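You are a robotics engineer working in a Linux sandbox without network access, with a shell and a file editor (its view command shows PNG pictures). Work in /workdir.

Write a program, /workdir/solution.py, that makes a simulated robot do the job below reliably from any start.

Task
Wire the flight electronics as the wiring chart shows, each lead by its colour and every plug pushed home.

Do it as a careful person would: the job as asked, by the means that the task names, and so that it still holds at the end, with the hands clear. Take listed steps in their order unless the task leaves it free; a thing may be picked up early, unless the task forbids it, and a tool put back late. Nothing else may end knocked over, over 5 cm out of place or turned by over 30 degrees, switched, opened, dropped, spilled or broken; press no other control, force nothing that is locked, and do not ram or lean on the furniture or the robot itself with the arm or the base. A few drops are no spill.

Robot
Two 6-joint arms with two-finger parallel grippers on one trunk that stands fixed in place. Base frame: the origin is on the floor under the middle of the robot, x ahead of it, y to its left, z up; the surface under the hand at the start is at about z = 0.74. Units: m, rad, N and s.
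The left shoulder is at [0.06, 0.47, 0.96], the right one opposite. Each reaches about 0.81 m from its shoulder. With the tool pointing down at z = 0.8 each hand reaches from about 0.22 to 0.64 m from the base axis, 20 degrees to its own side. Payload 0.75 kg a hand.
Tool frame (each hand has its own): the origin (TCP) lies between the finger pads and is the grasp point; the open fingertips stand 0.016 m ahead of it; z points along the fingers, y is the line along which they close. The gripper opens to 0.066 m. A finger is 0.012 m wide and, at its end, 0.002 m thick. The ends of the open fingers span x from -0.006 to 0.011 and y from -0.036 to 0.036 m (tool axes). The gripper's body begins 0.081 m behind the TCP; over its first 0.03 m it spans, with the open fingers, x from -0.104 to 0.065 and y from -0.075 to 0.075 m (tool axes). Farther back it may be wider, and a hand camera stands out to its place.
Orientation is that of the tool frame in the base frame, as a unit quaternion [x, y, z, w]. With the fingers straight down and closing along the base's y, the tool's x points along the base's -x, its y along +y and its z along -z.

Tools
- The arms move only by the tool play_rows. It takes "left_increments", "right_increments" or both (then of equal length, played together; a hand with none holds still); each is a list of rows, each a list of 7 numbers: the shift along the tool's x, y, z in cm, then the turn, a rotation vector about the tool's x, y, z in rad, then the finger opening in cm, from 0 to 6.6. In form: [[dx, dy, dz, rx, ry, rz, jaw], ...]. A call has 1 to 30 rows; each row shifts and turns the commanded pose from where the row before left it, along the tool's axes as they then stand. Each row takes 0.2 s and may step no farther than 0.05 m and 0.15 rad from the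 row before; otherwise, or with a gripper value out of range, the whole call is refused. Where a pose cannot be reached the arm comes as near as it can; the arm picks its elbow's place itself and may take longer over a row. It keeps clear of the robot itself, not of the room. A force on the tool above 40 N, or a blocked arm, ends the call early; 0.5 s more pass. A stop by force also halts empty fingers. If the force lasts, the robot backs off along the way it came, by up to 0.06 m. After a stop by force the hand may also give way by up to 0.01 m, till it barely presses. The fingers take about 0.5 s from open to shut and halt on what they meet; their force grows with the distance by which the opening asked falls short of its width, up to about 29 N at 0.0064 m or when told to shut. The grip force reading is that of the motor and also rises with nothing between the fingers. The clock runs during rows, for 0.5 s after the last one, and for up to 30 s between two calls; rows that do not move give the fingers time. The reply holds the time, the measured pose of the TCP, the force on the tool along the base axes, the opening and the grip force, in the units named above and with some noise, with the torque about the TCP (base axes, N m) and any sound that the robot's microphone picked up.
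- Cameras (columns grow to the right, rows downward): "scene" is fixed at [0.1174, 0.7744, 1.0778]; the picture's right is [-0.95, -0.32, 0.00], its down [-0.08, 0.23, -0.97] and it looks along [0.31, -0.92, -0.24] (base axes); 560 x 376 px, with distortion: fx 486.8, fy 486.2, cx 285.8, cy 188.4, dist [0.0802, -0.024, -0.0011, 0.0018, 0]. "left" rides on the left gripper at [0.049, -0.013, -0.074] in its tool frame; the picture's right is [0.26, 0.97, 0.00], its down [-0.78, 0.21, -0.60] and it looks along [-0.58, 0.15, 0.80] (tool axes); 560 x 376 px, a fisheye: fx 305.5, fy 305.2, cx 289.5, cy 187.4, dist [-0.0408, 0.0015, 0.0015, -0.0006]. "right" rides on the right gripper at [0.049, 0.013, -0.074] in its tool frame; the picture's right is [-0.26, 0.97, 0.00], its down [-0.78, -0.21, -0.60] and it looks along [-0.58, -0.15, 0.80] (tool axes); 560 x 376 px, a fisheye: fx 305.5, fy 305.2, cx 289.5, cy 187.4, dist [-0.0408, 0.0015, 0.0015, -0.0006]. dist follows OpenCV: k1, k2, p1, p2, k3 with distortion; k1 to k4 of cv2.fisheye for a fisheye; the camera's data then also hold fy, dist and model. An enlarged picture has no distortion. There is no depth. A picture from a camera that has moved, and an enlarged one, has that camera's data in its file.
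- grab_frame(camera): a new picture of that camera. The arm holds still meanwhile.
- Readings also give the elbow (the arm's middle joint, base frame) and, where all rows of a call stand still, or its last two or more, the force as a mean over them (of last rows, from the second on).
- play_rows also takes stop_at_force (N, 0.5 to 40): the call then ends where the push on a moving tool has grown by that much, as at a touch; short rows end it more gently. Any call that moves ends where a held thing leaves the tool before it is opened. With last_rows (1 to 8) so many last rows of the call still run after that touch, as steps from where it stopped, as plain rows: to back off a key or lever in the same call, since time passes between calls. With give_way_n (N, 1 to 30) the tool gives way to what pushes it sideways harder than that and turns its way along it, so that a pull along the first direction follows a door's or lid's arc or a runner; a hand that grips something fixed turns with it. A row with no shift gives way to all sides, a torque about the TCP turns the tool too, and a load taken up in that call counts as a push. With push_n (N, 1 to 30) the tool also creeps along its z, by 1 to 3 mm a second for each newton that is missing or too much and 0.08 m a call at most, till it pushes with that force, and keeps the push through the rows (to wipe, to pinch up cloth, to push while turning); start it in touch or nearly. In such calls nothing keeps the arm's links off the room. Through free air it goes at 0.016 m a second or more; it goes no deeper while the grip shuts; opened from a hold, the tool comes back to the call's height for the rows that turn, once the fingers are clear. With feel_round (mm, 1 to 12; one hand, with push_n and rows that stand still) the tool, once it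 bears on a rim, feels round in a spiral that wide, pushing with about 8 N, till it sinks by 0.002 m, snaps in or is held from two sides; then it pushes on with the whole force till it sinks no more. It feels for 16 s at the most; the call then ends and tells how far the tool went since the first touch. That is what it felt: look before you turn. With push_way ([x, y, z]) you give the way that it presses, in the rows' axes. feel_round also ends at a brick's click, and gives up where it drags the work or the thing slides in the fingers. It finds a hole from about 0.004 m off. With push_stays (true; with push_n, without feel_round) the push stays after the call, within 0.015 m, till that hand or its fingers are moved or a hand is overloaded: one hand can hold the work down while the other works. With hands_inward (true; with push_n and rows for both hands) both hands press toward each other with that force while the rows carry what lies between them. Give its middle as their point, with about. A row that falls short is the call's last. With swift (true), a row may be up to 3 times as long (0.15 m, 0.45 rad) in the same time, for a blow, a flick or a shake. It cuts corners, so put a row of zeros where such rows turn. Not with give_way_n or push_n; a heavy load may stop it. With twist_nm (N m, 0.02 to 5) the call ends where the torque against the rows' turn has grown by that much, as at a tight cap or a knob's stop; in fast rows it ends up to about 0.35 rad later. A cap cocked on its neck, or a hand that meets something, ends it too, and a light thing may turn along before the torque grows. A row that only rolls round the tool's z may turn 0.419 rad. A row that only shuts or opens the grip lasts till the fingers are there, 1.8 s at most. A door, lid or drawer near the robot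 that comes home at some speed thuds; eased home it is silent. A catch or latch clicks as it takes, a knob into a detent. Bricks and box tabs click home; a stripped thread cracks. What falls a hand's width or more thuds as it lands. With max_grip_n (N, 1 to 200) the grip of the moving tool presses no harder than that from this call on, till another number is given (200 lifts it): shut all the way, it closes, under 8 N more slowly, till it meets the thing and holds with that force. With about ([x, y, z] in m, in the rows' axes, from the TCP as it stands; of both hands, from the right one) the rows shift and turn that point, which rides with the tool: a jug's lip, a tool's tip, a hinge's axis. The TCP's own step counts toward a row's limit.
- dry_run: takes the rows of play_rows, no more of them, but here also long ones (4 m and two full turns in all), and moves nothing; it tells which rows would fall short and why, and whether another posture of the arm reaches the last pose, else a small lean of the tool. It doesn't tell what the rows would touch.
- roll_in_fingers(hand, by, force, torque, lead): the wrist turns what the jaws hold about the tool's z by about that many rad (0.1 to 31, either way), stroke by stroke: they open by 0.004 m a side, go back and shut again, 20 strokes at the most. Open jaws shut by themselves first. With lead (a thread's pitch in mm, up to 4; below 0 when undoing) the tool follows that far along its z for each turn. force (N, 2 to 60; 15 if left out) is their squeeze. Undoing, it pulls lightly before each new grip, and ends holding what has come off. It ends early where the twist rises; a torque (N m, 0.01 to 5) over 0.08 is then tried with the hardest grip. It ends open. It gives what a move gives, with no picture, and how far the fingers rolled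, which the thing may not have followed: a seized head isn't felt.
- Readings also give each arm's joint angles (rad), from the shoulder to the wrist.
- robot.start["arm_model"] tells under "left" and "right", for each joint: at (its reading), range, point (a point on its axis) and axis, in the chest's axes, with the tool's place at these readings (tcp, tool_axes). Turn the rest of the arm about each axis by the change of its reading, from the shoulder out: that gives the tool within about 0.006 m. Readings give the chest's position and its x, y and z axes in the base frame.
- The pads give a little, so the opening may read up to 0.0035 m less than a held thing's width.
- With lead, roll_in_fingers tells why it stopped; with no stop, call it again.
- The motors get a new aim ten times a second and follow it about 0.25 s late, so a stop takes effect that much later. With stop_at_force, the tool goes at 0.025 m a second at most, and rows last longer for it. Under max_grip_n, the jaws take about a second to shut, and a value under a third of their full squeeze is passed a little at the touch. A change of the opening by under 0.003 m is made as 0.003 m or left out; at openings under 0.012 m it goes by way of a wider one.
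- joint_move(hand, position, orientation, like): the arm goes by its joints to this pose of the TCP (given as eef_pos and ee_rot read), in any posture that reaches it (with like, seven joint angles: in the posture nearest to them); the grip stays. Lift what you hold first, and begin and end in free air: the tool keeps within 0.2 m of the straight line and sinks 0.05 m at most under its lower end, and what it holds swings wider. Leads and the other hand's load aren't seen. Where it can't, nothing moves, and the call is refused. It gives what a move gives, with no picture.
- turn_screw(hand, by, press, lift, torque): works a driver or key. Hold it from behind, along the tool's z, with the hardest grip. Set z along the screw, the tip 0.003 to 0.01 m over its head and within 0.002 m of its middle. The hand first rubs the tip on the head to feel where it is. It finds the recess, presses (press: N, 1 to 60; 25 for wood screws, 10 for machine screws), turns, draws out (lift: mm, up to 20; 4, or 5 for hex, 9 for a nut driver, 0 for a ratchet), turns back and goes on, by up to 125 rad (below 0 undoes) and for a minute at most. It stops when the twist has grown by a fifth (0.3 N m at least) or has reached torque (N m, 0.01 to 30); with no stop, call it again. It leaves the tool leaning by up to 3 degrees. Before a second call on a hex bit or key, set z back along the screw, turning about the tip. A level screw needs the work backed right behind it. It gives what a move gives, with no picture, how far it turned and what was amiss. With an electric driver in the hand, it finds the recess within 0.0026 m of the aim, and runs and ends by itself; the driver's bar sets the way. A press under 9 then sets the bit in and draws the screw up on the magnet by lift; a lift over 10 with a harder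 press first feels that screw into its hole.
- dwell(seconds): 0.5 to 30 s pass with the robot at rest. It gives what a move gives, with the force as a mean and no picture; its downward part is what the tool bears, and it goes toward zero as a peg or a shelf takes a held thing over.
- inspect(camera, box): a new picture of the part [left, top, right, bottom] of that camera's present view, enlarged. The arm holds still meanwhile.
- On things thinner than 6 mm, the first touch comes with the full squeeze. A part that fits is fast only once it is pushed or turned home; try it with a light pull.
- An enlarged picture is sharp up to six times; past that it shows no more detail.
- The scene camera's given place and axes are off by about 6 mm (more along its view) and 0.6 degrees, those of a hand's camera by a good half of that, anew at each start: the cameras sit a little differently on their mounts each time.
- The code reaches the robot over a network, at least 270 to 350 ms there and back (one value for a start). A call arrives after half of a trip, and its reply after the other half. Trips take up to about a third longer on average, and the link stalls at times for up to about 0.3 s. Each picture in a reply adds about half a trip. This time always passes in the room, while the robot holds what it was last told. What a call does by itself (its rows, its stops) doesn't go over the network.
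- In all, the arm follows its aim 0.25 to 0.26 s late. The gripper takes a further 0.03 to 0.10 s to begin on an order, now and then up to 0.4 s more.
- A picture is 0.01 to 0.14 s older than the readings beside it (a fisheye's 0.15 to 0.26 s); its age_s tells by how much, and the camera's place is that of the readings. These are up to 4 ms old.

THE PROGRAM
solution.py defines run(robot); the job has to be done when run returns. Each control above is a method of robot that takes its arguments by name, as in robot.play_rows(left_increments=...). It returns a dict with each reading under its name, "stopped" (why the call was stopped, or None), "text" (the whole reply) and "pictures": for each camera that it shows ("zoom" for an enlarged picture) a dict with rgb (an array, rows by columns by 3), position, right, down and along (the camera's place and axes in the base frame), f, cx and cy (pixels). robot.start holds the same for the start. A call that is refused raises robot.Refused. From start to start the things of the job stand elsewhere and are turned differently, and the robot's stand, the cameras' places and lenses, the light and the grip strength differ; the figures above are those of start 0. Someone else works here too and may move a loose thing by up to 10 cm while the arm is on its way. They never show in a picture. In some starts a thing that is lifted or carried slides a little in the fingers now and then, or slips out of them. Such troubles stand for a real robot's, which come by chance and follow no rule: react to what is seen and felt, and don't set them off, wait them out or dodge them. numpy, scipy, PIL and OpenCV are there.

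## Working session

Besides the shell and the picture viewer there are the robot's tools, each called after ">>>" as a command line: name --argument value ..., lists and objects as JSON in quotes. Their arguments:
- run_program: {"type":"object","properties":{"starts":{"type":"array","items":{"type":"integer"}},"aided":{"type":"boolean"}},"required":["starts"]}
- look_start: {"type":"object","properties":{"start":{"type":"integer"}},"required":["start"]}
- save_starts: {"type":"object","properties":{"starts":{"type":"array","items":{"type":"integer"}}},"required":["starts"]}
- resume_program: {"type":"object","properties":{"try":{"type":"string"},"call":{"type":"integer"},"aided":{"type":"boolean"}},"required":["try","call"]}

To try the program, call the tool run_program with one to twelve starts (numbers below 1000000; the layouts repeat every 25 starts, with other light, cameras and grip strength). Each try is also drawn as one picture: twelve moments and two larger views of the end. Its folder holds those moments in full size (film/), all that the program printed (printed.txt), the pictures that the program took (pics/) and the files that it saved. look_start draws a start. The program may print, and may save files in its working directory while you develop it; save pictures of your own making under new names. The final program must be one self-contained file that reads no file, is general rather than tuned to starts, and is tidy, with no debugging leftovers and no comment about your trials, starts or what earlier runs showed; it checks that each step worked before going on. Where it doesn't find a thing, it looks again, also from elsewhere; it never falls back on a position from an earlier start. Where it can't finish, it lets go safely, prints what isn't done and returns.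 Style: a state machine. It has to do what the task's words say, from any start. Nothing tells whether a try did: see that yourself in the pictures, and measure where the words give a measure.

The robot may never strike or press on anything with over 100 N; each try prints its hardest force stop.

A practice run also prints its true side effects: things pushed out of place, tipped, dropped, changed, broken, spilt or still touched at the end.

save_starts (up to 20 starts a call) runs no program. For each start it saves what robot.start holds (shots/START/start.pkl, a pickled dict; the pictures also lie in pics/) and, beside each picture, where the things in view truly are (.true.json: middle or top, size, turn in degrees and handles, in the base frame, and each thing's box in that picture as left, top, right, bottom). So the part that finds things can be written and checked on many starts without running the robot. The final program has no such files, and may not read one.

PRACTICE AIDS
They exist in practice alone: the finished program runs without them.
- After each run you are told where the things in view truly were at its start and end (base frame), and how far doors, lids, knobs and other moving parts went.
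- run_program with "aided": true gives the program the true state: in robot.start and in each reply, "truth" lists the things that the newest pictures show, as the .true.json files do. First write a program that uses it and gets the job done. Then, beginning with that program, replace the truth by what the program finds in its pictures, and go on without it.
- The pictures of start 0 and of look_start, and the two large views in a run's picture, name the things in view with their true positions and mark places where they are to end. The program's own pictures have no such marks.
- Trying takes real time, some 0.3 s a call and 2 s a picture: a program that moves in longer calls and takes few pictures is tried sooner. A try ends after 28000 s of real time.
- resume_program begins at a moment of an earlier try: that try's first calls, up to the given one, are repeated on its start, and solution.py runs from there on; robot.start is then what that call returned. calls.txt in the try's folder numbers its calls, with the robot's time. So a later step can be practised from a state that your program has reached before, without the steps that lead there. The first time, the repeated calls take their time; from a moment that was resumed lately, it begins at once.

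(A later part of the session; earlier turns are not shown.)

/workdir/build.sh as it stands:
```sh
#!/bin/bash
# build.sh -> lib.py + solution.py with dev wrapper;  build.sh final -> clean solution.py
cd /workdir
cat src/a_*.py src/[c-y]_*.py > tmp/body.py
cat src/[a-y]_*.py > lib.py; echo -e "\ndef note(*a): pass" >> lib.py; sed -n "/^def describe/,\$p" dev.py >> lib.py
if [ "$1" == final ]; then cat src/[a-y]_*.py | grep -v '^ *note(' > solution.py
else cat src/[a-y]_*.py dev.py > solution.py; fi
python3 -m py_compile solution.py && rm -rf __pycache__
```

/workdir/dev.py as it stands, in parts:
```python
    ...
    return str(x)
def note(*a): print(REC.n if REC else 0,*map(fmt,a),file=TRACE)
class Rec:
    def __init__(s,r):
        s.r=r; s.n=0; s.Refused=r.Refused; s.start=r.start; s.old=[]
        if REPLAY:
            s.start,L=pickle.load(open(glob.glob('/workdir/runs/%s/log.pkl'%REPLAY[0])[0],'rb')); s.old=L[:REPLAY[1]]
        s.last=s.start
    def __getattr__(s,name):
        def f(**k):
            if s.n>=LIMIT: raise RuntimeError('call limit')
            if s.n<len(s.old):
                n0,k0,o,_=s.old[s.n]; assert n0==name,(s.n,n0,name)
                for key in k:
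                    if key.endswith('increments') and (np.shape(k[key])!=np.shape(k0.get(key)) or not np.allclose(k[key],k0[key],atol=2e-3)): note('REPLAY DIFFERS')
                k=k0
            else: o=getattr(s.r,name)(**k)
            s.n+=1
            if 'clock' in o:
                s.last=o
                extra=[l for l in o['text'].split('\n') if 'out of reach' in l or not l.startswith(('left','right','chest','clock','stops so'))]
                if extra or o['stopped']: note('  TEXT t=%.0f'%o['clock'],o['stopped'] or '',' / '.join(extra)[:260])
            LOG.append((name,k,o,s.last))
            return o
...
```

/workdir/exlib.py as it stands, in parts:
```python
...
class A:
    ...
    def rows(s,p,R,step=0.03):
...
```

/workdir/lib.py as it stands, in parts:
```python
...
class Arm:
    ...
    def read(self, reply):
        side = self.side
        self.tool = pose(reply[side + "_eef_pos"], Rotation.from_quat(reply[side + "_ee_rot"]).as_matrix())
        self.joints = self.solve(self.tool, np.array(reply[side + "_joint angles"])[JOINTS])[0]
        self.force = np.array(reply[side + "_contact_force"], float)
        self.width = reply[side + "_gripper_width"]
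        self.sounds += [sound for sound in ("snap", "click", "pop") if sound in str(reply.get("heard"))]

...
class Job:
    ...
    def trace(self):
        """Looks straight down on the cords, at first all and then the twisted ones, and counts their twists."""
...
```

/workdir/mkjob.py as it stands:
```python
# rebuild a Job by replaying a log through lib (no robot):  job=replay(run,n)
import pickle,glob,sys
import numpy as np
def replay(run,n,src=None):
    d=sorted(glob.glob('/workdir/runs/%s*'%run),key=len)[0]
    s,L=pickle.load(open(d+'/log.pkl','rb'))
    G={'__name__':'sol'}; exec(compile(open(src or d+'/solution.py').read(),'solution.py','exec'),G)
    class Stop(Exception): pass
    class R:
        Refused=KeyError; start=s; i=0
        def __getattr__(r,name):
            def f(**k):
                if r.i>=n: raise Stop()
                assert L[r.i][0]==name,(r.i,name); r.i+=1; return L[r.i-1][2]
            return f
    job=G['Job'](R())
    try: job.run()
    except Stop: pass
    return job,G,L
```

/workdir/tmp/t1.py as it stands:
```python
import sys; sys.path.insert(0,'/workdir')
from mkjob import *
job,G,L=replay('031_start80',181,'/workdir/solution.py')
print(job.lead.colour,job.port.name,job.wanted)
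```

>>> run_program --starts '[126,127,130,132,133,135,137,139,141,144,147,148]'

```text
start 126: the program ran to its end; ended at 1088 s after 644 calls; force stops 1, the hardest at 40 N; side effects: none; picture: runs/033_start126/film.png
truly, at the start (base frame, m): green lead middle [0.329, 0.026, 0.743]; green plug middle [0.454, 0.081, 0.745], turned -76.0 degrees; green plug middle [0.441, 0.023, 0.746], turned -69.0 degrees; blue lead middle [0.386, 0.228, 0.742]; blue plug middle [0.509, 0.244, 0.745], turned -96.0 degrees; blue plug middle [0.503, 0.188, 0.745], turned -96.0 degrees; red lead middle [0.381, -0.145, 0.743]; red plug middle [0.503, -0.153, 0.746], turned -108.0 degrees; red plug middle [0.486, -0.206, 0.746], turned -108.0 degrees; yellow lead middle [0.392, -0.042, 0.743]; yellow plug middle [0.512, -0.013, 0.746], turned -86.0 degrees; yellow plug middle [0.517, -0.067, 0.746], turned -91.0 degrees; orange lead middle [0.346, -0.382, 0.742]; orange plug middle [0.467, -0.36, 0.746], turned -93.0 degrees; orange plug middle [0.465, -0.416, 0.746], turned -93.0 degrees; white lead middle [0.283, -0.205, 0.742]
truly, at the end (base frame, m): green lead middle [0.431, 0.131, 0.756]; green plug middle [0.548, 0.22, 0.772], turned -91.0 degrees; green plug middle [0.547, 0.048, 0.772], turned -90.0 degrees; blue lead middle [0.43, 0.083, 0.755]; blue plug middle [0.545, 0.13, 0.772], turned -90.0 degrees; blue plug middle [0.545, 0.006, 0.772], turned -90.0 degrees; red lead middle [0.43, -0.108, 0.754]; red plug middle [0.546, -0.036, 0.772], turned -90.0 degrees; red plug middle [0.546, -0.153, 0.772], turned -89.0 degrees; yellow lead middle [0.44, -0.194, 0.758]; yellow plug middle [0.547, -0.078, 0.772], turned -90.0 degrees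; yellow plug middle [0.547, -0.315, 0.772], turned -90.0 degrees; orange lead middle [0.427, -0.226, 0.754]; orange plug middle [0.545, -0.197, 0.772], turned -90.0 degrees; orange plug middle [0.545, -0.272, 0.773], turned -89.0 degrees; white lead middle [0.427, -0.41, 0.756]

start 127: the program ran to its end; ended at 956 s after 545 calls; force stops 0; side effects: none; picture: runs/033_start127/film.png
truly, at the start (base frame, m): green lead middle [0.362, 0.06, 0.742]; green plug middle [0.482, 0.097, 0.745], turned -86.0 degrees; green plug middle [0.486, 0.042, 0.745], turned -86.0 degrees; blue lead middle [0.393, 0.25, 0.742]; blue plug middle [0.517, 0.252, 0.745], turned -102.0 degrees; blue plug middle [0.505, 0.198, 0.745], turned -102.0 degrees; red lead middle [0.362, -0.121, 0.743]; red plug middle [0.48, -0.153, 0.746], turned -113.0 degrees; red plug middle [0.457, -0.202, 0.746], turned -115.0 degrees; yellow lead middle [0.342, -0.091, 0.743]; yellow plug middle [0.464, -0.057, 0.746], turned -87.0 degrees; yellow plug middle [0.465, -0.11, 0.747], turned -89.0 degrees; orange lead middle [0.296, -0.37, 0.742]; orange plug middle [0.419, -0.38, 0.746], turned -108.0 degrees; orange plug middle [0.402, -0.433, 0.746], turned -108.0 degrees; white lead middle [0.31, -0.293, 0.742]
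truly, at the end (base frame, m): green lead middle [0.433, 0.119, 0.757]; green plug middle [0.548, 0.22, 0.772], turned -90.0 degrees; green plug middle [0.548, 0.048, 0.772], turned -90.0 degrees; blue lead middle [0.43, 0.087, 0.755]; blue plug middle [0.545, 0.13, 0.772], turned -90.0 degrees; blue plug middle [0.545, 0.007, 0.772], turned -91.0 degrees; red lead middle [0.434, -0.119, 0.755]; red plug middle [0.546, -0.036, 0.773], turned -89.0 degrees; red plug middle [0.545, -0.153, 0.773], turned -91.0 degrees; yellow lead middle [0.442, -0.185, 0.756]; yellow plug middle [0.547, -0.078, 0.772], turned -90.0 degrees; yellow plug middle [0.547, -0.315, 0.772], turned -90.0 degrees; orange lead middle [0.427, -0.225, 0.757]; orange plug middle [0.546, -0.197, 0.773], turned -90.0 degrees; orange plug middle [0.545, -0.272, 0.773], turned -90.0 degrees; white lead middle [0.427, -0.41, 0.756]

start 130: the program ran to its end; ended at 826 s after 516 calls; force stops 0; side effects: none; picture: runs/033_start130/film.png
truly, at the start (base frame, m): green lead middle [0.269, 0.072, 0.742]; green plug middle [0.395, 0.07, 0.745], turned -104.0 degrees; green plug middle [0.381, 0.015, 0.745], turned -104.0 degrees; blue lead middle [0.289, 0.179, 0.742]; blue plug middle [0.404, 0.224, 0.745], turned -82.0 degrees; blue plug middle [0.412, 0.169, 0.745], turned -82.0 degrees; red lead middle [0.275, -0.168, 0.742]; red plug middle [0.397, -0.147, 0.746], turned -93.0 degrees; red plug middle [0.394, -0.203, 0.746], turned -93.0 degrees; yellow lead middle [0.337, -0.107, 0.742]; yellow plug middle [0.445, -0.071, 0.746], turned -68.0 degrees; yellow plug middle [0.466, -0.123, 0.746], turned -68.0 degrees; orange lead middle [0.342, -0.454, 0.742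]; orange plug middle [0.446, -0.387, 0.746], turned -70.0 degrees; orange plug middle [0.465, -0.44, 0.746], turned -70.0 degrees; white lead middle [0.299, -0.335, 0.742]
truly, at the end (base frame, m): green lead middle [0.383, 0.121, 0.756]; green plug middle [0.498, 0.22, 0.772], turned -90.0 degrees; green plug middle [0.498, 0.048, 0.772], turned -90.0 degrees; blue lead middle [0.382, 0.092, 0.756]; blue plug middle [0.495, 0.13, 0.772], turned -90.0 degrees; blue plug middle [0.496, 0.006, 0.772], turned -90.0 degrees; red lead middle [0.383, -0.123, 0.756]; red plug middle [0.496, -0.036, 0.772], turned -89.0 degrees; red plug middle [0.495, -0.154, 0.773], turned -89.0 degrees; yellow lead middle [0.391, -0.187, 0.758]; yellow plug middle [0.497, -0.078, 0.772], turned -90.0 degrees; yellow plug middle [0.497, -0.315, 0.772], turned -91.0 degrees; orange lead middle [0.377, -0.225, 0.754]; orange plug middle [0.495, -0.197, 0.772], turned -90.0 degrees; orange plug middle [0.496, -0.272, 0.772], turned -90.0 degrees; white lead middle [0.377, -0.41, 0.757]

start 132: the program ran to its end; ended at 1143 s after 664 calls; force stops 0; side effects: none; picture: runs/033_start132/film.png
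truly, at the start (base frame, m): green lead middle [0.354, 0.087, 0.742]; green plug middle [0.477, 0.114, 0.745], turned -90.0 degrees; green plug middle [0.477, 0.058, 0.745], turned -90.0 degrees; blue lead middle [0.351, 0.255, 0.742]; blue plug middle [0.471, 0.226, 0.745], turned -117.0 degrees; blue plug middle [0.445, 0.176, 0.745], turned -117.0 degrees; red lead middle [0.304, -0.188, 0.744]; red plug middle [0.413, -0.127, 0.746], turned -73.0 degrees; red plug middle [0.427, -0.185, 0.746], turned -75.0 degrees; yellow lead middle [0.392, -0.109, 0.742]; yellow plug middle [0.514, -0.082, 0.746], turned -91.0 degrees; yellow plug middle [0.514, -0.138, 0.746], turned -90.0 degrees; orange lead middle [0.328, -0.459, 0.742]; orange plug middle [0.405, -0.362, 0.746], turned -51.0 degrees; orange plug middle [0.439, -0.406, 0.746], turned -51.0 degrees; white lead middle [0.272, -0.206, 0.744]
truly, at the end (base frame, m): green lead middle [0.433, 0.119, 0.757]; green plug middle [0.548, 0.22, 0.772], turned -90.0 degrees; green plug middle [0.548, 0.048, 0.772], turned -90.0 degrees; blue lead middle [0.43, 0.085, 0.756]; blue plug middle [0.545, 0.13, 0.772], turned -91.0 degrees; blue plug middle [0.545, 0.006, 0.773], turned -90.0 degrees; red lead middle [0.428, -0.102, 0.755]; red plug middle [0.546, -0.036, 0.772], turned -90.0 degrees; red plug middle [0.546, -0.153, 0.772], turned -91.0 degrees; yellow lead middle [0.439, -0.196, 0.758]; yellow plug middle [0.547, -0.078, 0.772], turned -90.0 degrees; yellow plug middle [0.547, -0.315, 0.772], turned -90.0 degrees; orange lead middle [0.427, -0.226, 0.755]; orange plug middle [0.545, -0.197, 0.773], turned -89.0 degrees; orange plug middle [0.545, -0.272, 0.773], turned -91.0 degrees; white lead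 middle [0.427, -0.41, 0.756]

start 133: the program ran to its end; ended at 1194 s after 665 calls; force stops 0; side effects: none; picture: runs/033_start133/film.png
truly, at the start (base frame, m): green lead middle [0.386, 0.091, 0.742]; green plug middle [0.507, 0.124, 0.745], turned -88.0 degrees; green plug middle [0.509, 0.068, 0.745], turned -88.0 degrees; blue lead middle [0.345, 0.177, 0.742]; blue plug middle [0.463, 0.213, 0.745], turned -86.0 degrees; blue plug middle [0.467, 0.157, 0.745], turned -86.0 degrees; red lead middle [0.36, -0.166, 0.743]; red plug middle [0.481, -0.165, 0.746], turned -99.0 degrees; red plug middle [0.473, -0.22, 0.746], turned -104.0 degrees; yellow lead middle [0.366, -0.076, 0.743]; yellow plug middle [0.47, -0.006, 0.746], turned -69.0 degrees; yellow plug middle [0.489, -0.058, 0.746], turned -72.0 degrees; orange lead middle [0.388, -0.377, 0.743]; orange plug middle [0.506, -0.361, 0.746], turned -93.0 degrees; orange plug middle [0.51, -0.417, 0.746], turned -97.0 degrees; white lead middle [0.368, -0.303, 0.743]
truly, at the end (base frame, m): green lead middle [0.431, 0.132, 0.757]; green plug middle [0.548, 0.22, 0.772], turned -90.0 degrees; green plug middle [0.548, 0.048, 0.772], turned -90.0 degrees; blue lead middle [0.43, 0.083, 0.755]; blue plug middle [0.545, 0.13, 0.772], turned -90.0 degrees; blue plug middle [0.546, 0.006, 0.772], turned -90.0 degrees; red lead middle [0.432, -0.112, 0.755]; red plug middle [0.546, -0.036, 0.772], turned -90.0 degrees; red plug middle [0.545, -0.153, 0.773], turned -90.0 degrees; yellow lead middle [0.444, -0.18, 0.757]; yellow plug middle [0.547, -0.078, 0.772], turned -90.0 degrees; yellow plug middle [0.547, -0.315, 0.772], turned -90.0 degrees; orange lead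 middle [0.427, -0.225, 0.757]; orange plug middle [0.545, -0.197, 0.773], turned -90.0 degrees; orange plug middle [0.545, -0.272, 0.773], turned -90.0 degrees; white lead middle [0.427, -0.394, 0.756]

start 135: the program ran to its end; ended at 1247 s after 678 calls; force stops 0; side effects: none; picture: runs/033_start135/film.png
truly, at the start (base frame, m): green lead middle [0.276, 0.086, 0.743]; green plug middle [0.399, 0.057, 0.745], turned -117.0 degrees; green plug middle [0.373, 0.007, 0.745], turned -117.0 degrees; blue lead middle [0.284, 0.143, 0.743]; blue plug middle [0.385, 0.211, 0.745], turned -72.0 degrees; blue plug middle [0.407, 0.159, 0.745], turned -67.0 degrees; red lead middle [0.271, -0.193, 0.742]; red plug middle [0.366, -0.114, 0.746], turned -63.0 degrees; red plug middle [0.391, -0.163, 0.746], turned -63.0 degrees; yellow lead middle [0.343, -0.049, 0.742]; yellow plug middle [0.466, -0.026, 0.746], turned -92.0 degrees; yellow plug middle [0.464, -0.082, 0.746], turned -92.0 degrees; orange lead middle [0.265, -0.371, 0.744]; orange plug middle [0.386, -0.41, 0.746], turned -122.0 degrees; orange plug middle [0.351, -0.457, 0.746], turned -119.0 degrees; white lead middle [0.328, -0.387, 0.743]
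truly, at the end (base frame, m): green lead middle [0.382, 0.122, 0.756]; green plug middle [0.498, 0.22, 0.772], turned -90.0 degrees; green plug middle [0.498, 0.048, 0.772], turned -90.0 degrees; blue lead middle [0.382, 0.092, 0.756]; blue plug middle [0.495, 0.13, 0.772], turned -90.0 degrees; blue plug middle [0.496, 0.006, 0.772], turned -90.0 degrees; red lead middle [0.383, -0.116, 0.755]; red plug middle [0.496, -0.036, 0.772], turned -90.0 degrees; red plug middle [0.496, -0.154, 0.773], turned -89.0 degrees; yellow lead middle [0.393, -0.181, 0.757]; yellow plug middle [0.497, -0.078, 0.772], turned -90.0 degrees; yellow plug middle [0.497, -0.315, 0.772], turned -90.0 degrees; orange lead middle [0.377, -0.225, 0.757]; orange plug middle [0.495, -0.272, 0.773], turned -91.0 degrees; white lead middle [0.377, -0.409, 0.756]; white plug middle [0.495, -0.358, 0.773], turned -90.0 degrees

start 137: the program ran to its end; ended at 1058 s after 606 calls; force stops 2, the hardest at 40 N; side effects: none; picture: runs/033_start137/film.png
truly, at the start (base frame, m): green lead middle [0.318, 0.007, 0.744]; green plug middle [0.407, 0.086, 0.745], turned -62.0 degrees; green plug middle [0.447, 0.04, 0.746], turned -67.0 degrees; blue lead middle [0.359, 0.189, 0.742]; blue plug middle [0.48, 0.214, 0.745], turned -91.0 degrees; blue plug middle [0.478, 0.158, 0.745], turned -91.0 degrees; red lead middle [0.311, -0.21, 0.742]; red plug middle [0.423, -0.158, 0.746], turned -78.0 degrees; red plug middle [0.434, -0.212, 0.746], turned -78.0 degrees; yellow lead middle [0.343, -0.022, 0.743]; yellow plug middle [0.468, -0.041, 0.746], turned -111.0 degrees; yellow plug middle [0.445, -0.092, 0.746], turned -112.0 degrees; orange lead middle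 [0.388, -0.422, 0.742]; orange plug middle [0.511, -0.435, 0.746], turned -109.0 degrees; orange plug middle [0.493, -0.488, 0.746], turned -109.0 degrees; white lead middle [0.315, -0.312, 0.742]
truly, at the end (base frame, m): green lead middle [0.432, 0.13, 0.756]; green plug middle [0.548, 0.22, 0.772], turned -90.0 degrees; green plug middle [0.548, 0.048, 0.772], turned -90.0 degrees; blue lead middle [0.43, 0.083, 0.756]; blue plug middle [0.545, 0.13, 0.772], turned -90.0 degrees; blue plug middle [0.545, 0.006, 0.772], turned -91.0 degrees; red lead middle [0.428, -0.104, 0.755]; red plug middle [0.545, -0.036, 0.772], turned -89.0 degrees; red plug middle [0.546, -0.153, 0.772], turned -89.0 degrees; yellow lead middle [0.439, -0.196, 0.758]; yellow plug middle [0.547, -0.078, 0.772], turned -90.0 degrees; yellow plug middle [0.547, -0.315, 0.772], turned -90.0 degrees; orange lead middle [0.427, -0.226, 0.755]; orange plug middle [0.545, -0.197, 0.773], turned -89.0 degrees; orange plug middle [0.546, -0.272, 0.773], turned -90.0 degrees; white lead middle [0.427, -0.394, 0.757]

start 139: the program ran to its end; ended at 921 s after 546 calls; force stops 1, the hardest at 40 N; side effects: none; picture: runs/033_start139/film.png
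truly, at the start (base frame, m): green lead middle [0.378, 0.104, 0.742]; green plug middle [0.503, 0.119, 0.745], turned -96.0 degrees; green plug middle [0.497, 0.064, 0.745], turned -96.0 degrees; blue lead middle [0.364, 0.254, 0.742]; blue plug middle [0.486, 0.239, 0.745], turned -110.0 degrees; blue plug middle [0.467, 0.186, 0.745], turned -110.0 degrees; red lead middle [0.367, -0.196, 0.742]; red plug middle [0.482, -0.15, 0.746], turned -81.0 degrees; red plug middle [0.49, -0.205, 0.746], turned -81.0 degrees; yellow lead middle [0.391, -0.034, 0.742]; yellow plug middle [0.513, -0.008, 0.746], turned -91.0 degrees; yellow plug middle [0.512, -0.064, 0.746], turned -91.0 degrees; orange lead middle [0.266, -0.324, 0.741]; orange plug middle [0.384, -0.358, 0.746], turned -119.0 degrees; orange plug middle [0.357, -0.406, 0.746], turned -119.0 degrees; white lead middle [0.384, -0.372, 0.746]
truly, at the end (base frame, m): green lead middle [0.431, 0.132, 0.757]; green plug middle [0.548, 0.22, 0.772], turned -90.0 degrees; green plug middle [0.548, 0.048, 0.772], turned -90.0 degrees; blue lead middle [0.43, 0.084, 0.755]; blue plug middle [0.545, 0.13, 0.772], turned -90.0 degrees; blue plug middle [0.545, 0.006, 0.772], turned -91.0 degrees; red lead middle [0.428, -0.103, 0.756]; red plug middle [0.546, -0.036, 0.772], turned -90.0 degrees; red plug middle [0.546, -0.153, 0.772], turned -90.0 degrees; yellow lead middle [0.439, -0.195, 0.759]; yellow plug middle [0.547, -0.078, 0.773], turned -90.0 degrees; yellow plug middle [0.547, -0.315, 0.773], turned -90.0 degrees; orange lead middle [0.427, -0.227, 0.755]; orange plug middle [0.545, -0.197, 0.773], turned -90.0 degrees; orange plug middle [0.546, -0.272, 0.773], turned -90.0 degrees; white lead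 middle [0.428, -0.412, 0.758]

start 141: the program ran to its end; ended at 838 s after 494 calls; force stops 0; side effects: none; picture: runs/033_start141/film.png
truly, at the start (base frame, m): green lead middle [0.387, 0.131, 0.742]; green plug middle [0.509, 0.098, 0.745], turned -118.0 degrees; green plug middle [0.483, 0.049, 0.745], turned -118.0 degrees; blue lead middle [0.387, 0.231, 0.742]; blue plug middle [0.506, 0.262, 0.745], turned -88.0 degrees; blue plug middle [0.508, 0.206, 0.745], turned -88.0 degrees; red lead middle [0.304, -0.191, 0.743]; red plug middle [0.404, -0.107, 0.746], turned -61.0 degrees; red plug middle [0.425, -0.181, 0.746], turned -71.0 degrees; yellow lead middle [0.37, -0.106, 0.742]; yellow plug middle [0.494, -0.076, 0.746], turned -85.0 degrees; yellow plug middle [0.49, -0.133, 0.746], turned -84.0 degrees; orange lead middle [0.343, -0.468, 0.742]; orange plug middle [0.439, -0.39, 0.746], turned -64.0 degrees; orange plug middle [0.464, -0.44, 0.746], turned -64.0 degrees; white lead middle [0.32, -0.373, 0.742]
truly, at the end (base frame, m): green lead middle [0.433, 0.119, 0.756]; green plug middle [0.548, 0.22, 0.772], turned -90.0 degrees; green plug middle [0.548, 0.048, 0.772], turned -90.0 degrees; blue lead middle [0.431, 0.086, 0.755]; blue plug middle [0.545, 0.13, 0.772], turned -90.0 degrees; blue plug middle [0.545, 0.006, 0.772], turned -90.0 degrees; red lead middle [0.428, -0.103, 0.755]; red plug middle [0.545, -0.036, 0.772], turned -90.0 degrees; red plug middle [0.545, -0.153, 0.773], turned -89.0 degrees; yellow lead middle [0.439, -0.196, 0.758]; yellow plug middle [0.547, -0.078, 0.772], turned -90.0 degrees; yellow plug middle [0.547, -0.315, 0.772], turned -90.0 degrees; orange lead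 middle [0.427, -0.226, 0.754]; orange plug middle [0.545, -0.197, 0.773], turned -89.0 degrees; orange plug middle [0.546, -0.272, 0.772], turned -90.0 degrees; white lead middle [0.427, -0.41, 0.756]

start 144: the program ran to its end; ended at 1067 s after 582 calls; force stops 0; side effects: none; picture: runs/033_start144/film.png
truly, at the start (base frame, m): green lead middle [0.336, 0.043, 0.742]; green plug middle [0.461, 0.046, 0.745], turned -102.0 degrees; green plug middle [0.45, -0.009, 0.745], turned -102.0 degrees; blue lead middle [0.379, 0.198, 0.742]; blue plug middle [0.501, 0.217, 0.745], turned -94.0 degrees; blue plug middle [0.497, 0.162, 0.745], turned -94.0 degrees; red lead middle [0.391, -0.255, 0.742]; red plug middle [0.487, -0.178, 0.746], turned -64.0 degrees; red plug middle [0.511, -0.228, 0.746], turned -64.0 degrees; yellow lead middle [0.327, -0.13, 0.742]; yellow plug middle [0.435, -0.065, 0.746], turned -72.0 degrees; yellow plug middle [0.452, -0.118, 0.746], turned -72.0 degrees; orange lead middle [0.281, -0.401, 0.742]; orange plug middle [0.393, -0.349, 0.746], turned -78.0 degrees; orange plug middle [0.405, -0.403, 0.746], turned -78.0 degrees; white lead middle [0.367, -0.358, 0.743]
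truly, at the end (base frame, m): green lead middle [0.432, 0.074, 0.756]; green plug middle [0.548, 0.17, 0.772], turned -90.0 degrees; green plug middle [0.548, -0.002, 0.772], turned -90.0 degrees; blue lead middle [0.434, 0.044, 0.755]; blue plug middle [0.545, 0.08, 0.772], turned -90.0 degrees; blue plug middle [0.545, -0.044, 0.772], turned -90.0 degrees; red lead middle [0.429, -0.155, 0.755]; red plug middle [0.546, -0.086, 0.772], turned -90.0 degrees; red plug middle [0.545, -0.203, 0.773], turned -90.0 degrees; yellow lead middle [0.439, -0.243, 0.758]; yellow plug middle [0.547, -0.129, 0.772], turned -90.0 degrees; yellow plug middle [0.547, -0.365, 0.772], turned -91.0 degrees; orange lead middle [0.427, -0.275, 0.754]; orange plug middle [0.546, -0.247, 0.772], turned -90.0 degrees; orange plug middle [0.545, -0.322, 0.773], turned -91.0 degrees; white lead middle [0.428, -0.438, 0.755]

start 147: the program ran to its end; ended at 932 s after 551 calls; force stops 0; side effects: none; picture: runs/033_start147/film.png
truly, at the start (base frame, m): green lead middle [0.365, 0.078, 0.743]; green plug middle [0.489, 0.114, 0.745], turned -93.0 degrees; green plug middle [0.486, 0.059, 0.745], turned -93.0 degrees; blue lead middle [0.276, 0.07, 0.742]; blue plug middle [0.386, 0.126, 0.745], turned -76.0 degrees; blue plug middle [0.4, 0.072, 0.745], turned -76.0 degrees; red lead middle [0.367, -0.173, 0.745]; red plug middle [0.485, -0.176, 0.746], turned -101.0 degrees; red plug middle [0.482, -0.227, 0.746], turned -106.0 degrees; yellow lead middle [0.385, -0.102, 0.742]; orange lead middle [0.362, -0.404, 0.742]; orange plug middle [0.484, -0.421, 0.746], turned -111.0 degrees; orange plug middle [0.465, -0.473, 0.746], turned -111.0 degrees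; white lead middle [0.394, -0.245, 0.742]; white plug middle [0.509, -0.29, 0.745], turned -124.0 degrees; white plug middle [0.477, -0.336, 0.745], turned -125.0 degrees
truly, at the end (base frame, m): green lead middle [0.434, 0.117, 0.756]; green plug middle [0.548, 0.22, 0.772], turned -90.0 degrees; green plug middle [0.548, 0.048, 0.772], turned -90.0 degrees; blue lead middle [0.431, 0.089, 0.755]; blue plug middle [0.545, 0.13, 0.772], turned -90.0 degrees; blue plug middle [0.545, 0.007, 0.772], turned -92.0 degrees; red lead middle [0.429, -0.107, 0.754]; red plug middle [0.546, -0.036, 0.772], turned -90.0 degrees; red plug middle [0.546, -0.153, 0.772], turned -89.0 degrees; yellow lead middle [0.44, -0.194, 0.757]; yellow plug middle [0.547, -0.078, 0.772], turned -90.0 degrees; yellow plug middle [0.547, -0.315, 0.772], turned -90.0 degrees; orange lead middle [0.428, -0.226, 0.754]; white lead middle [0.427, -0.41, 0.756]; white plug middle [0.545, -0.358, 0.772], turned -90.0 degrees; white plug middle [0.545, -0.445, 0.772], turned -90.0 degrees

start 148: the program ran to its end; ended at 1112 s after 645 calls; force stops 0; side effects: none; picture: runs/033_start148/film.png
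truly, at the start (base frame, m): green lead middle [0.342, 0.03, 0.742]; green plug middle [0.445, 0.103, 0.745], turned -67.0 degrees; green plug middle [0.466, 0.051, 0.745], turned -67.0 degrees; blue lead middle [0.341, 0.263, 0.742]; blue plug middle [0.456, 0.217, 0.745], turned -124.0 degrees; blue plug middle [0.424, 0.171, 0.745], turned -125.0 degrees; red lead middle [0.347, -0.241, 0.743]; red plug middle [0.46, -0.178, 0.746], turned -70.0 degrees; red plug middle [0.465, -0.235, 0.746], turned -76.0 degrees; yellow lead middle [0.357, -0.083, 0.742]; yellow plug middle [0.481, -0.067, 0.746], turned -96.0 degrees; yellow plug middle [0.476, -0.123, 0.746], turned -96.0 degrees; orange lead middle [0.293, -0.351, 0.742]; orange plug middle [0.411, -0.31, 0.746], turned -87.0 degrees; orange plug middle [0.415, -0.366, 0.746], turned -84.0 degrees; white lead middle [0.369, -0.295, 0.744]
truly, at the end (base frame, m): green lead middle [0.433, 0.119, 0.757]; green plug middle [0.548, 0.22, 0.772], turned -90.0 degrees; green plug middle [0.548, 0.048, 0.772], turned -90.0 degrees; blue lead middle [0.43, 0.085, 0.755]; blue plug middle [0.545, 0.13, 0.772], turned -90.0 degrees; blue plug middle [0.545, 0.006, 0.772], turned -90.0 degrees; red lead middle [0.428, -0.104, 0.755]; red plug middle [0.546, -0.036, 0.772], turned -90.0 degrees; red plug middle [0.545, -0.153, 0.773], turned -90.0 degrees; yellow lead middle [0.439, -0.196, 0.759]; yellow plug middle [0.547, -0.078, 0.772], turned -90.0 degrees; yellow plug middle [0.547, -0.315, 0.773], turned -90.0 degrees; orange lead middle [0.427, -0.227, 0.755]; orange plug middle [0.546, -0.197, 0.772], turned -89.0 degrees; orange plug middle [0.545, -0.272, 0.773], turned -90.0 degrees; white lead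 middle [0.427, -0.406, 0.756]
```

```bash
cd /workdir; rm -rf src_031; cp -r src src_033; for d in runs/033_*; do echo $d $(cat $d/printed.txt | tr '\n' ' ' | cut -c1-200); done | grep -i done; for d in runs/033_*; do echo -n "$(basename $d | cut -c10-) $(grep -c 'heard: snap' $d/trace.txt)/$(grep -c 'heard.*pop' $d/trace.txt)/$(grep -c 'thud' $d/trace.txt) "; done; echo; python3 sm.py '033_*' odd | cut -c1-200 | grep -v -E "TW|^ sea|^$" | grep -v -E "p- p P[0-9:.]+ <snap>|P17:[0-9.]+- p P[0-9:.]+ <snap>" | head -70
```

```text
126 12/0/0 127 12/0/0 130 12/0/0 132 12/0/0 133 12/0/0 135 12/0/0 137 12/0/0 139 12/0/0 141 12/0/0 144 12/0/0 147 12/0/0 148 12/0/0 
##### runs/033_start126
298 green FC RANGE: |G300 l25/18 s19.9 w9.7 p P21:8.4 <F40> gap(3.9,10.0)
328 green FC RANGE (retake): gap(4.0,9.9) w9.4 P19:8.1 <snap> P21:11.4 gap(0.8,9.8)
526 yellow FC LINK: |G528 r20/18 s10.3 w15.9 p P23:8.0 <snap> P25:11.5 gap(1.3,9.9)
557 yellow FC LINK (retake): gap(-0.2,9.5)
##### runs/033_start127
61 yellow VR LINK (comb): |G63 r15/18 s7.3Rc w15.8
##### runs/033_start130
179 red FC POWER:
393 yellow VR LINK: |G395 r15/18 s7.9 w16.0 p P27:7.8 gap(4.3,9.8)
425 yellow VR LINK (retake): gap(4.3,9.6) w16.0 P25:9.0 <snap> P27:11.2 gap(0.1,9.6)
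447 yellow FC LINK: |G449 r15/18 s-1.6Rc w16.0
##### runs/033_start132
89 red PM 5 V (comb): sea1
93 white VR VIDEO (comb): |G95 r15/9 s2.3Rc w18.0
173 red FC POWER: |G175 r30/18 s19.4 w10.6 p P19:7.6 <snap> P21:9.5 gap(1.1,9.5)
202 red FC POWER (retake): gap(0.9,9.6) sea1
264 orange PM 12 V: |G266 r15/18 s17.4 w10.6 p P25:11.6 gap(3.9,9.8)
295 orange PM 12 V (retake): gap(4.4,9.8) w10.6 P19:5.0 <snap> P21:8.9 gap(-0.4,9.5)
399 yellow FC LINK: |G401 r20/18 s11.3 w15.9 p P23:8.0 gap(4.2,9.8)
429 yellow FC LINK (retake): gap(4.3,9.7) w16.1 P17:9.2 <snap> P19:11.4 gap(0.7,9.8)
513 green FC RANGE: |G515 l25/18 s19.9 w9.7 p P17:7.9 <snap> P19:11.4 gap(1.0,9.6)
541 green FC RANGE (retake): gap(0.6,9.5)
601 blue PU DATA: |G603 l15/18 s16.9 w15.9 p P17:3.2 <snap> P19:6.1 gap(1.1,9.8)
631 blue PU DATA (retake): gap(0.6,9.6) rev4 gap(FCP 1.2,9.6) gap(0.3,9.7) rev8 finish
##### runs/033_start133
529 blue PU DATA: |G531 l15/18 s16.9 w15.8 p P15:3.6 gap(5.4,9.9)
557 blue PU DATA (retake): gap(4.6,9.6) w16.0 P23:4.1 <snap> P25:7.8 gap(-0.3,9.5)
##### runs/033_start135
##### runs/033_start137
240 green FC RANGE: |G242 l25/18 s19.9 w9.7 p P21:8.9 <F40> gap(3.7,9.9)
270 green FC RANGE (retake): gap(4.0,9.8) w10.1 P11:8.6 <snap> P13:12.7 <F40> gap(-0.3,9.7)
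316 red FC POWER: |G319 r30/18 s19.4 w10.8 p P15:4.3 <snap> P17:7.8 gap(1.1,9.8)
345 red FC POWER (retake): gap(0.9,9.5)
517 yellow FC LINK: |G519 r20/18 s13.3 |G521 r20/21 s6.3 w15.8 p P19:7.0 <snap> P21:11.0 gap(0.2,9.8)
548 yellow VR LINK: |G550 r15/21 s16.9 w15.8 p P19:10.2 <snap> P21:12.2 gap(-0.1,9.7) rev6 gap(FCP 1.0,9.6) rev6 finish
##### runs/033_start139
46 orange PM 12 V (comb): |G48 r15/15 s3.4Rc w10.7
367 blue FC GPS: |G369 l35/18 s16.9 w15.9 p P21:5.0 gap(3.8,9.8)
396 blue FC GPS (retake): gap(4.1,9.8) w16.2 P17:4.6 <snap> P19:7.1 gap(0.1,9.7)
444 green FC RANGE: |G446 l25/18 s19.9 w9.9 p P21:9.0 <F40> gap(1.0,9.3)
474 green FC RANGE (retake): gap(1.6,9.5) w9.9 P9:10.7 <snap> P15:12.5 gap(-0.6,9.9)
##### runs/033_start141
433 blue PU DATA: |G435 l15/18 s16.9 w15.9 p P19:3.3 <snap> P21:7.2 gap(0.3,9.8) rev4 gap(FCP 1.0,9.8) gap(0.5,9.6) rev8 finish
##### runs/033_start144
465 yellow VR LINK: |G467 r15/18 s10.9 w16.0 p P17:1.3- p P27:8.3 gap(2.3,9.6)
510 yellow VR LINK (retake): gap(2.4,9.8) w15.8 <snap> P15:11.5 gap(-0.2,9.8)
526 yellow FC LINK: |G528 r15/18 s4.9c w15.9 p P17:7.5 <snap> P19:11.5 gap(-0.1,9.7) rev12 finish
##### runs/033_start147
32 blue PU DATA (comb):
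430 yellow VR LINK: |G432 r15/18 s8.4 w15.7 p P17:1.0- p P27:7.6 gap(1.1,9.8)
475 yellow VR LINK (retake): gap(1.3,9.7) <snap> w15.7 P21:11.5 gap(-0.3,9.8)
##### runs/033_start148
270 blue PU DATA: |G272 l15/18 s16.9 w15.8 p P17:2.7 <snap> P19:6.3 gap(1.3,9.7)
298 blue PU DATA (retake): gap(-0.2,9.0)
458 orange PM 12 V: |G460 r15/18 s19.4 w10.6 p P25:6.2 gap(3.9,9.8)
489 orange PM 12 V (retake): gap(3.9,9.6) w10.8 P21:4.9 <snap> P23:8.7 gap(-0.3,9.6)
538 yellow FC LINK: |G540 r20/18 s16.9 w15.8 p P21:6.9 gap(4.3,9.8)
567 yellow FC LINK (retake): gap(4.2,9.7) w15.8 P21:9.8 <snap> P23:11.4 gap(0.2,9.9)
```

```bash
cd /workdir; cat runs/0[123]*/trace.txt 2>/dev/null | grep TEXT | sed -E 's/^[0-9]+ +TEXT t=[0-9]+ //; s/[0-9]+(\.[0-9]+)?/N/g; s/left|right/S/g' | cut -c1-110 | sort | uniq -c | sort -rn | head -14; python3 - <<'EOF'
import glob,re,numpy as np
# slides: first 'held' after 'carried' vs typical; widths after carry; lying jumps of whole leads
n=0
for d in sorted(glob.glob('runs/0[23][0-9]_*')):
    if int(d[5:8])<27 or d[5:8]=='028': continue
    L=open(d+'/trace.txt').read().split('\n'); last={}; moved=set(); w=None; out=[]
    for l in L:
        p=l.split()
        if len(p)<3: continue
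        if p[1]=='=====': cur=p[2]
        if p[1]=='gripped': w=float(p[-1]); moved.add(cur)
        if p[1]=='carried' and abs(float(p[-1])-w)>0.8: out.append('%s w%.1f->%s'%(p[0],w,p[-1]))
        if p[1]=='lying':
            for c,v in eval(l.split('lying')[1]).items():
                if len(v)==2:
                    v=np.array(v)[:,:2]
                    if c in last and c not in moved and np.linalg.norm(v-last[c],axis=1).min()>28: out.append('%s %s %s'%(p[0],c,(v-last[c]).tolist()))
                    last[c]=v; moved.discard(c)
    if out: print(d[5:],out)
EOF
```

```text
   1181  heard: snap
     88 stopped in row N (S hand): the force on the tool passed its limit at N N (the readings are from after the stop
      9  heard: pop
      3  S hand out of reach, approached as far as the arm can: row N (row N: the arm can't take that pose from this p
      2 stopped in row N (S hand): the arm was blocked; the commanded pose is now the measured one heard: snap / stopp
      1 stopped in row N (S hand): the arm was blocked; the commanded pose is now the measured one heard: pop / stoppe
029_start52 ['402 yellow [[-1, 29], [9, 34]]']
031_start80 ['341 yellow [[45, 29], [-20, 50]]']
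```

```bash
cd /workdir; cp dev.py dev_clean.py; python3 - <<'EOF'
s=open('dev.py').read()
s=s.replace("""            else: o=getattr(s.r,name)(**k)
""","""            else:
                if name=='play_rows' and s.faults and s.n>s.faults[0] and LAST_STATE[0] in('carry','lay','align'):
                    key=list(k)[0]; rows=[list(r) for r in k[key]]
                    if len(rows)>=9 and rows[0][6]==0:
                        at=int(s.rng.integers(2,len(rows)-5)); s.faults.pop(0)
                        for r in rows[at:at+3]: r[6]=3.0
                        k={key:rows}; note('MISHAP INJECTED',LAST_STATE[0],at,len(rows))
                o=getattr(s.r,name)(**k)
""")
s=s.replace("s.last=s.start\n","s.last=s.start\n        s.rng=np.random.default_rng(int(1e4*sum(np.abs(s.start['right_eef_pos'])))+int(s.start['pictures']['scene']['rgb'].sum()%1000)); s.faults=sorted(s.rng.integers(40,460,3).tolist())\n",1)
s=s.replace("def note(*a): print(","LAST_STATE=['']\ndef note(*a):\n    if a[0]=='STATE': LAST_STATE[0]=a[1]\n    print(")
open('dev.py','w').write(s)
EOF
./build.sh; cd tmp; python3 t1.py
```

```text
yellow VIDEO RADIO LINK [[ 1.   0.   0.  -0. ]
 [ 0.   1.   0.  -0.1]
 [ 0.   0.   1.   0. ]
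 [ 0.   0.   0.   1. ]]
```

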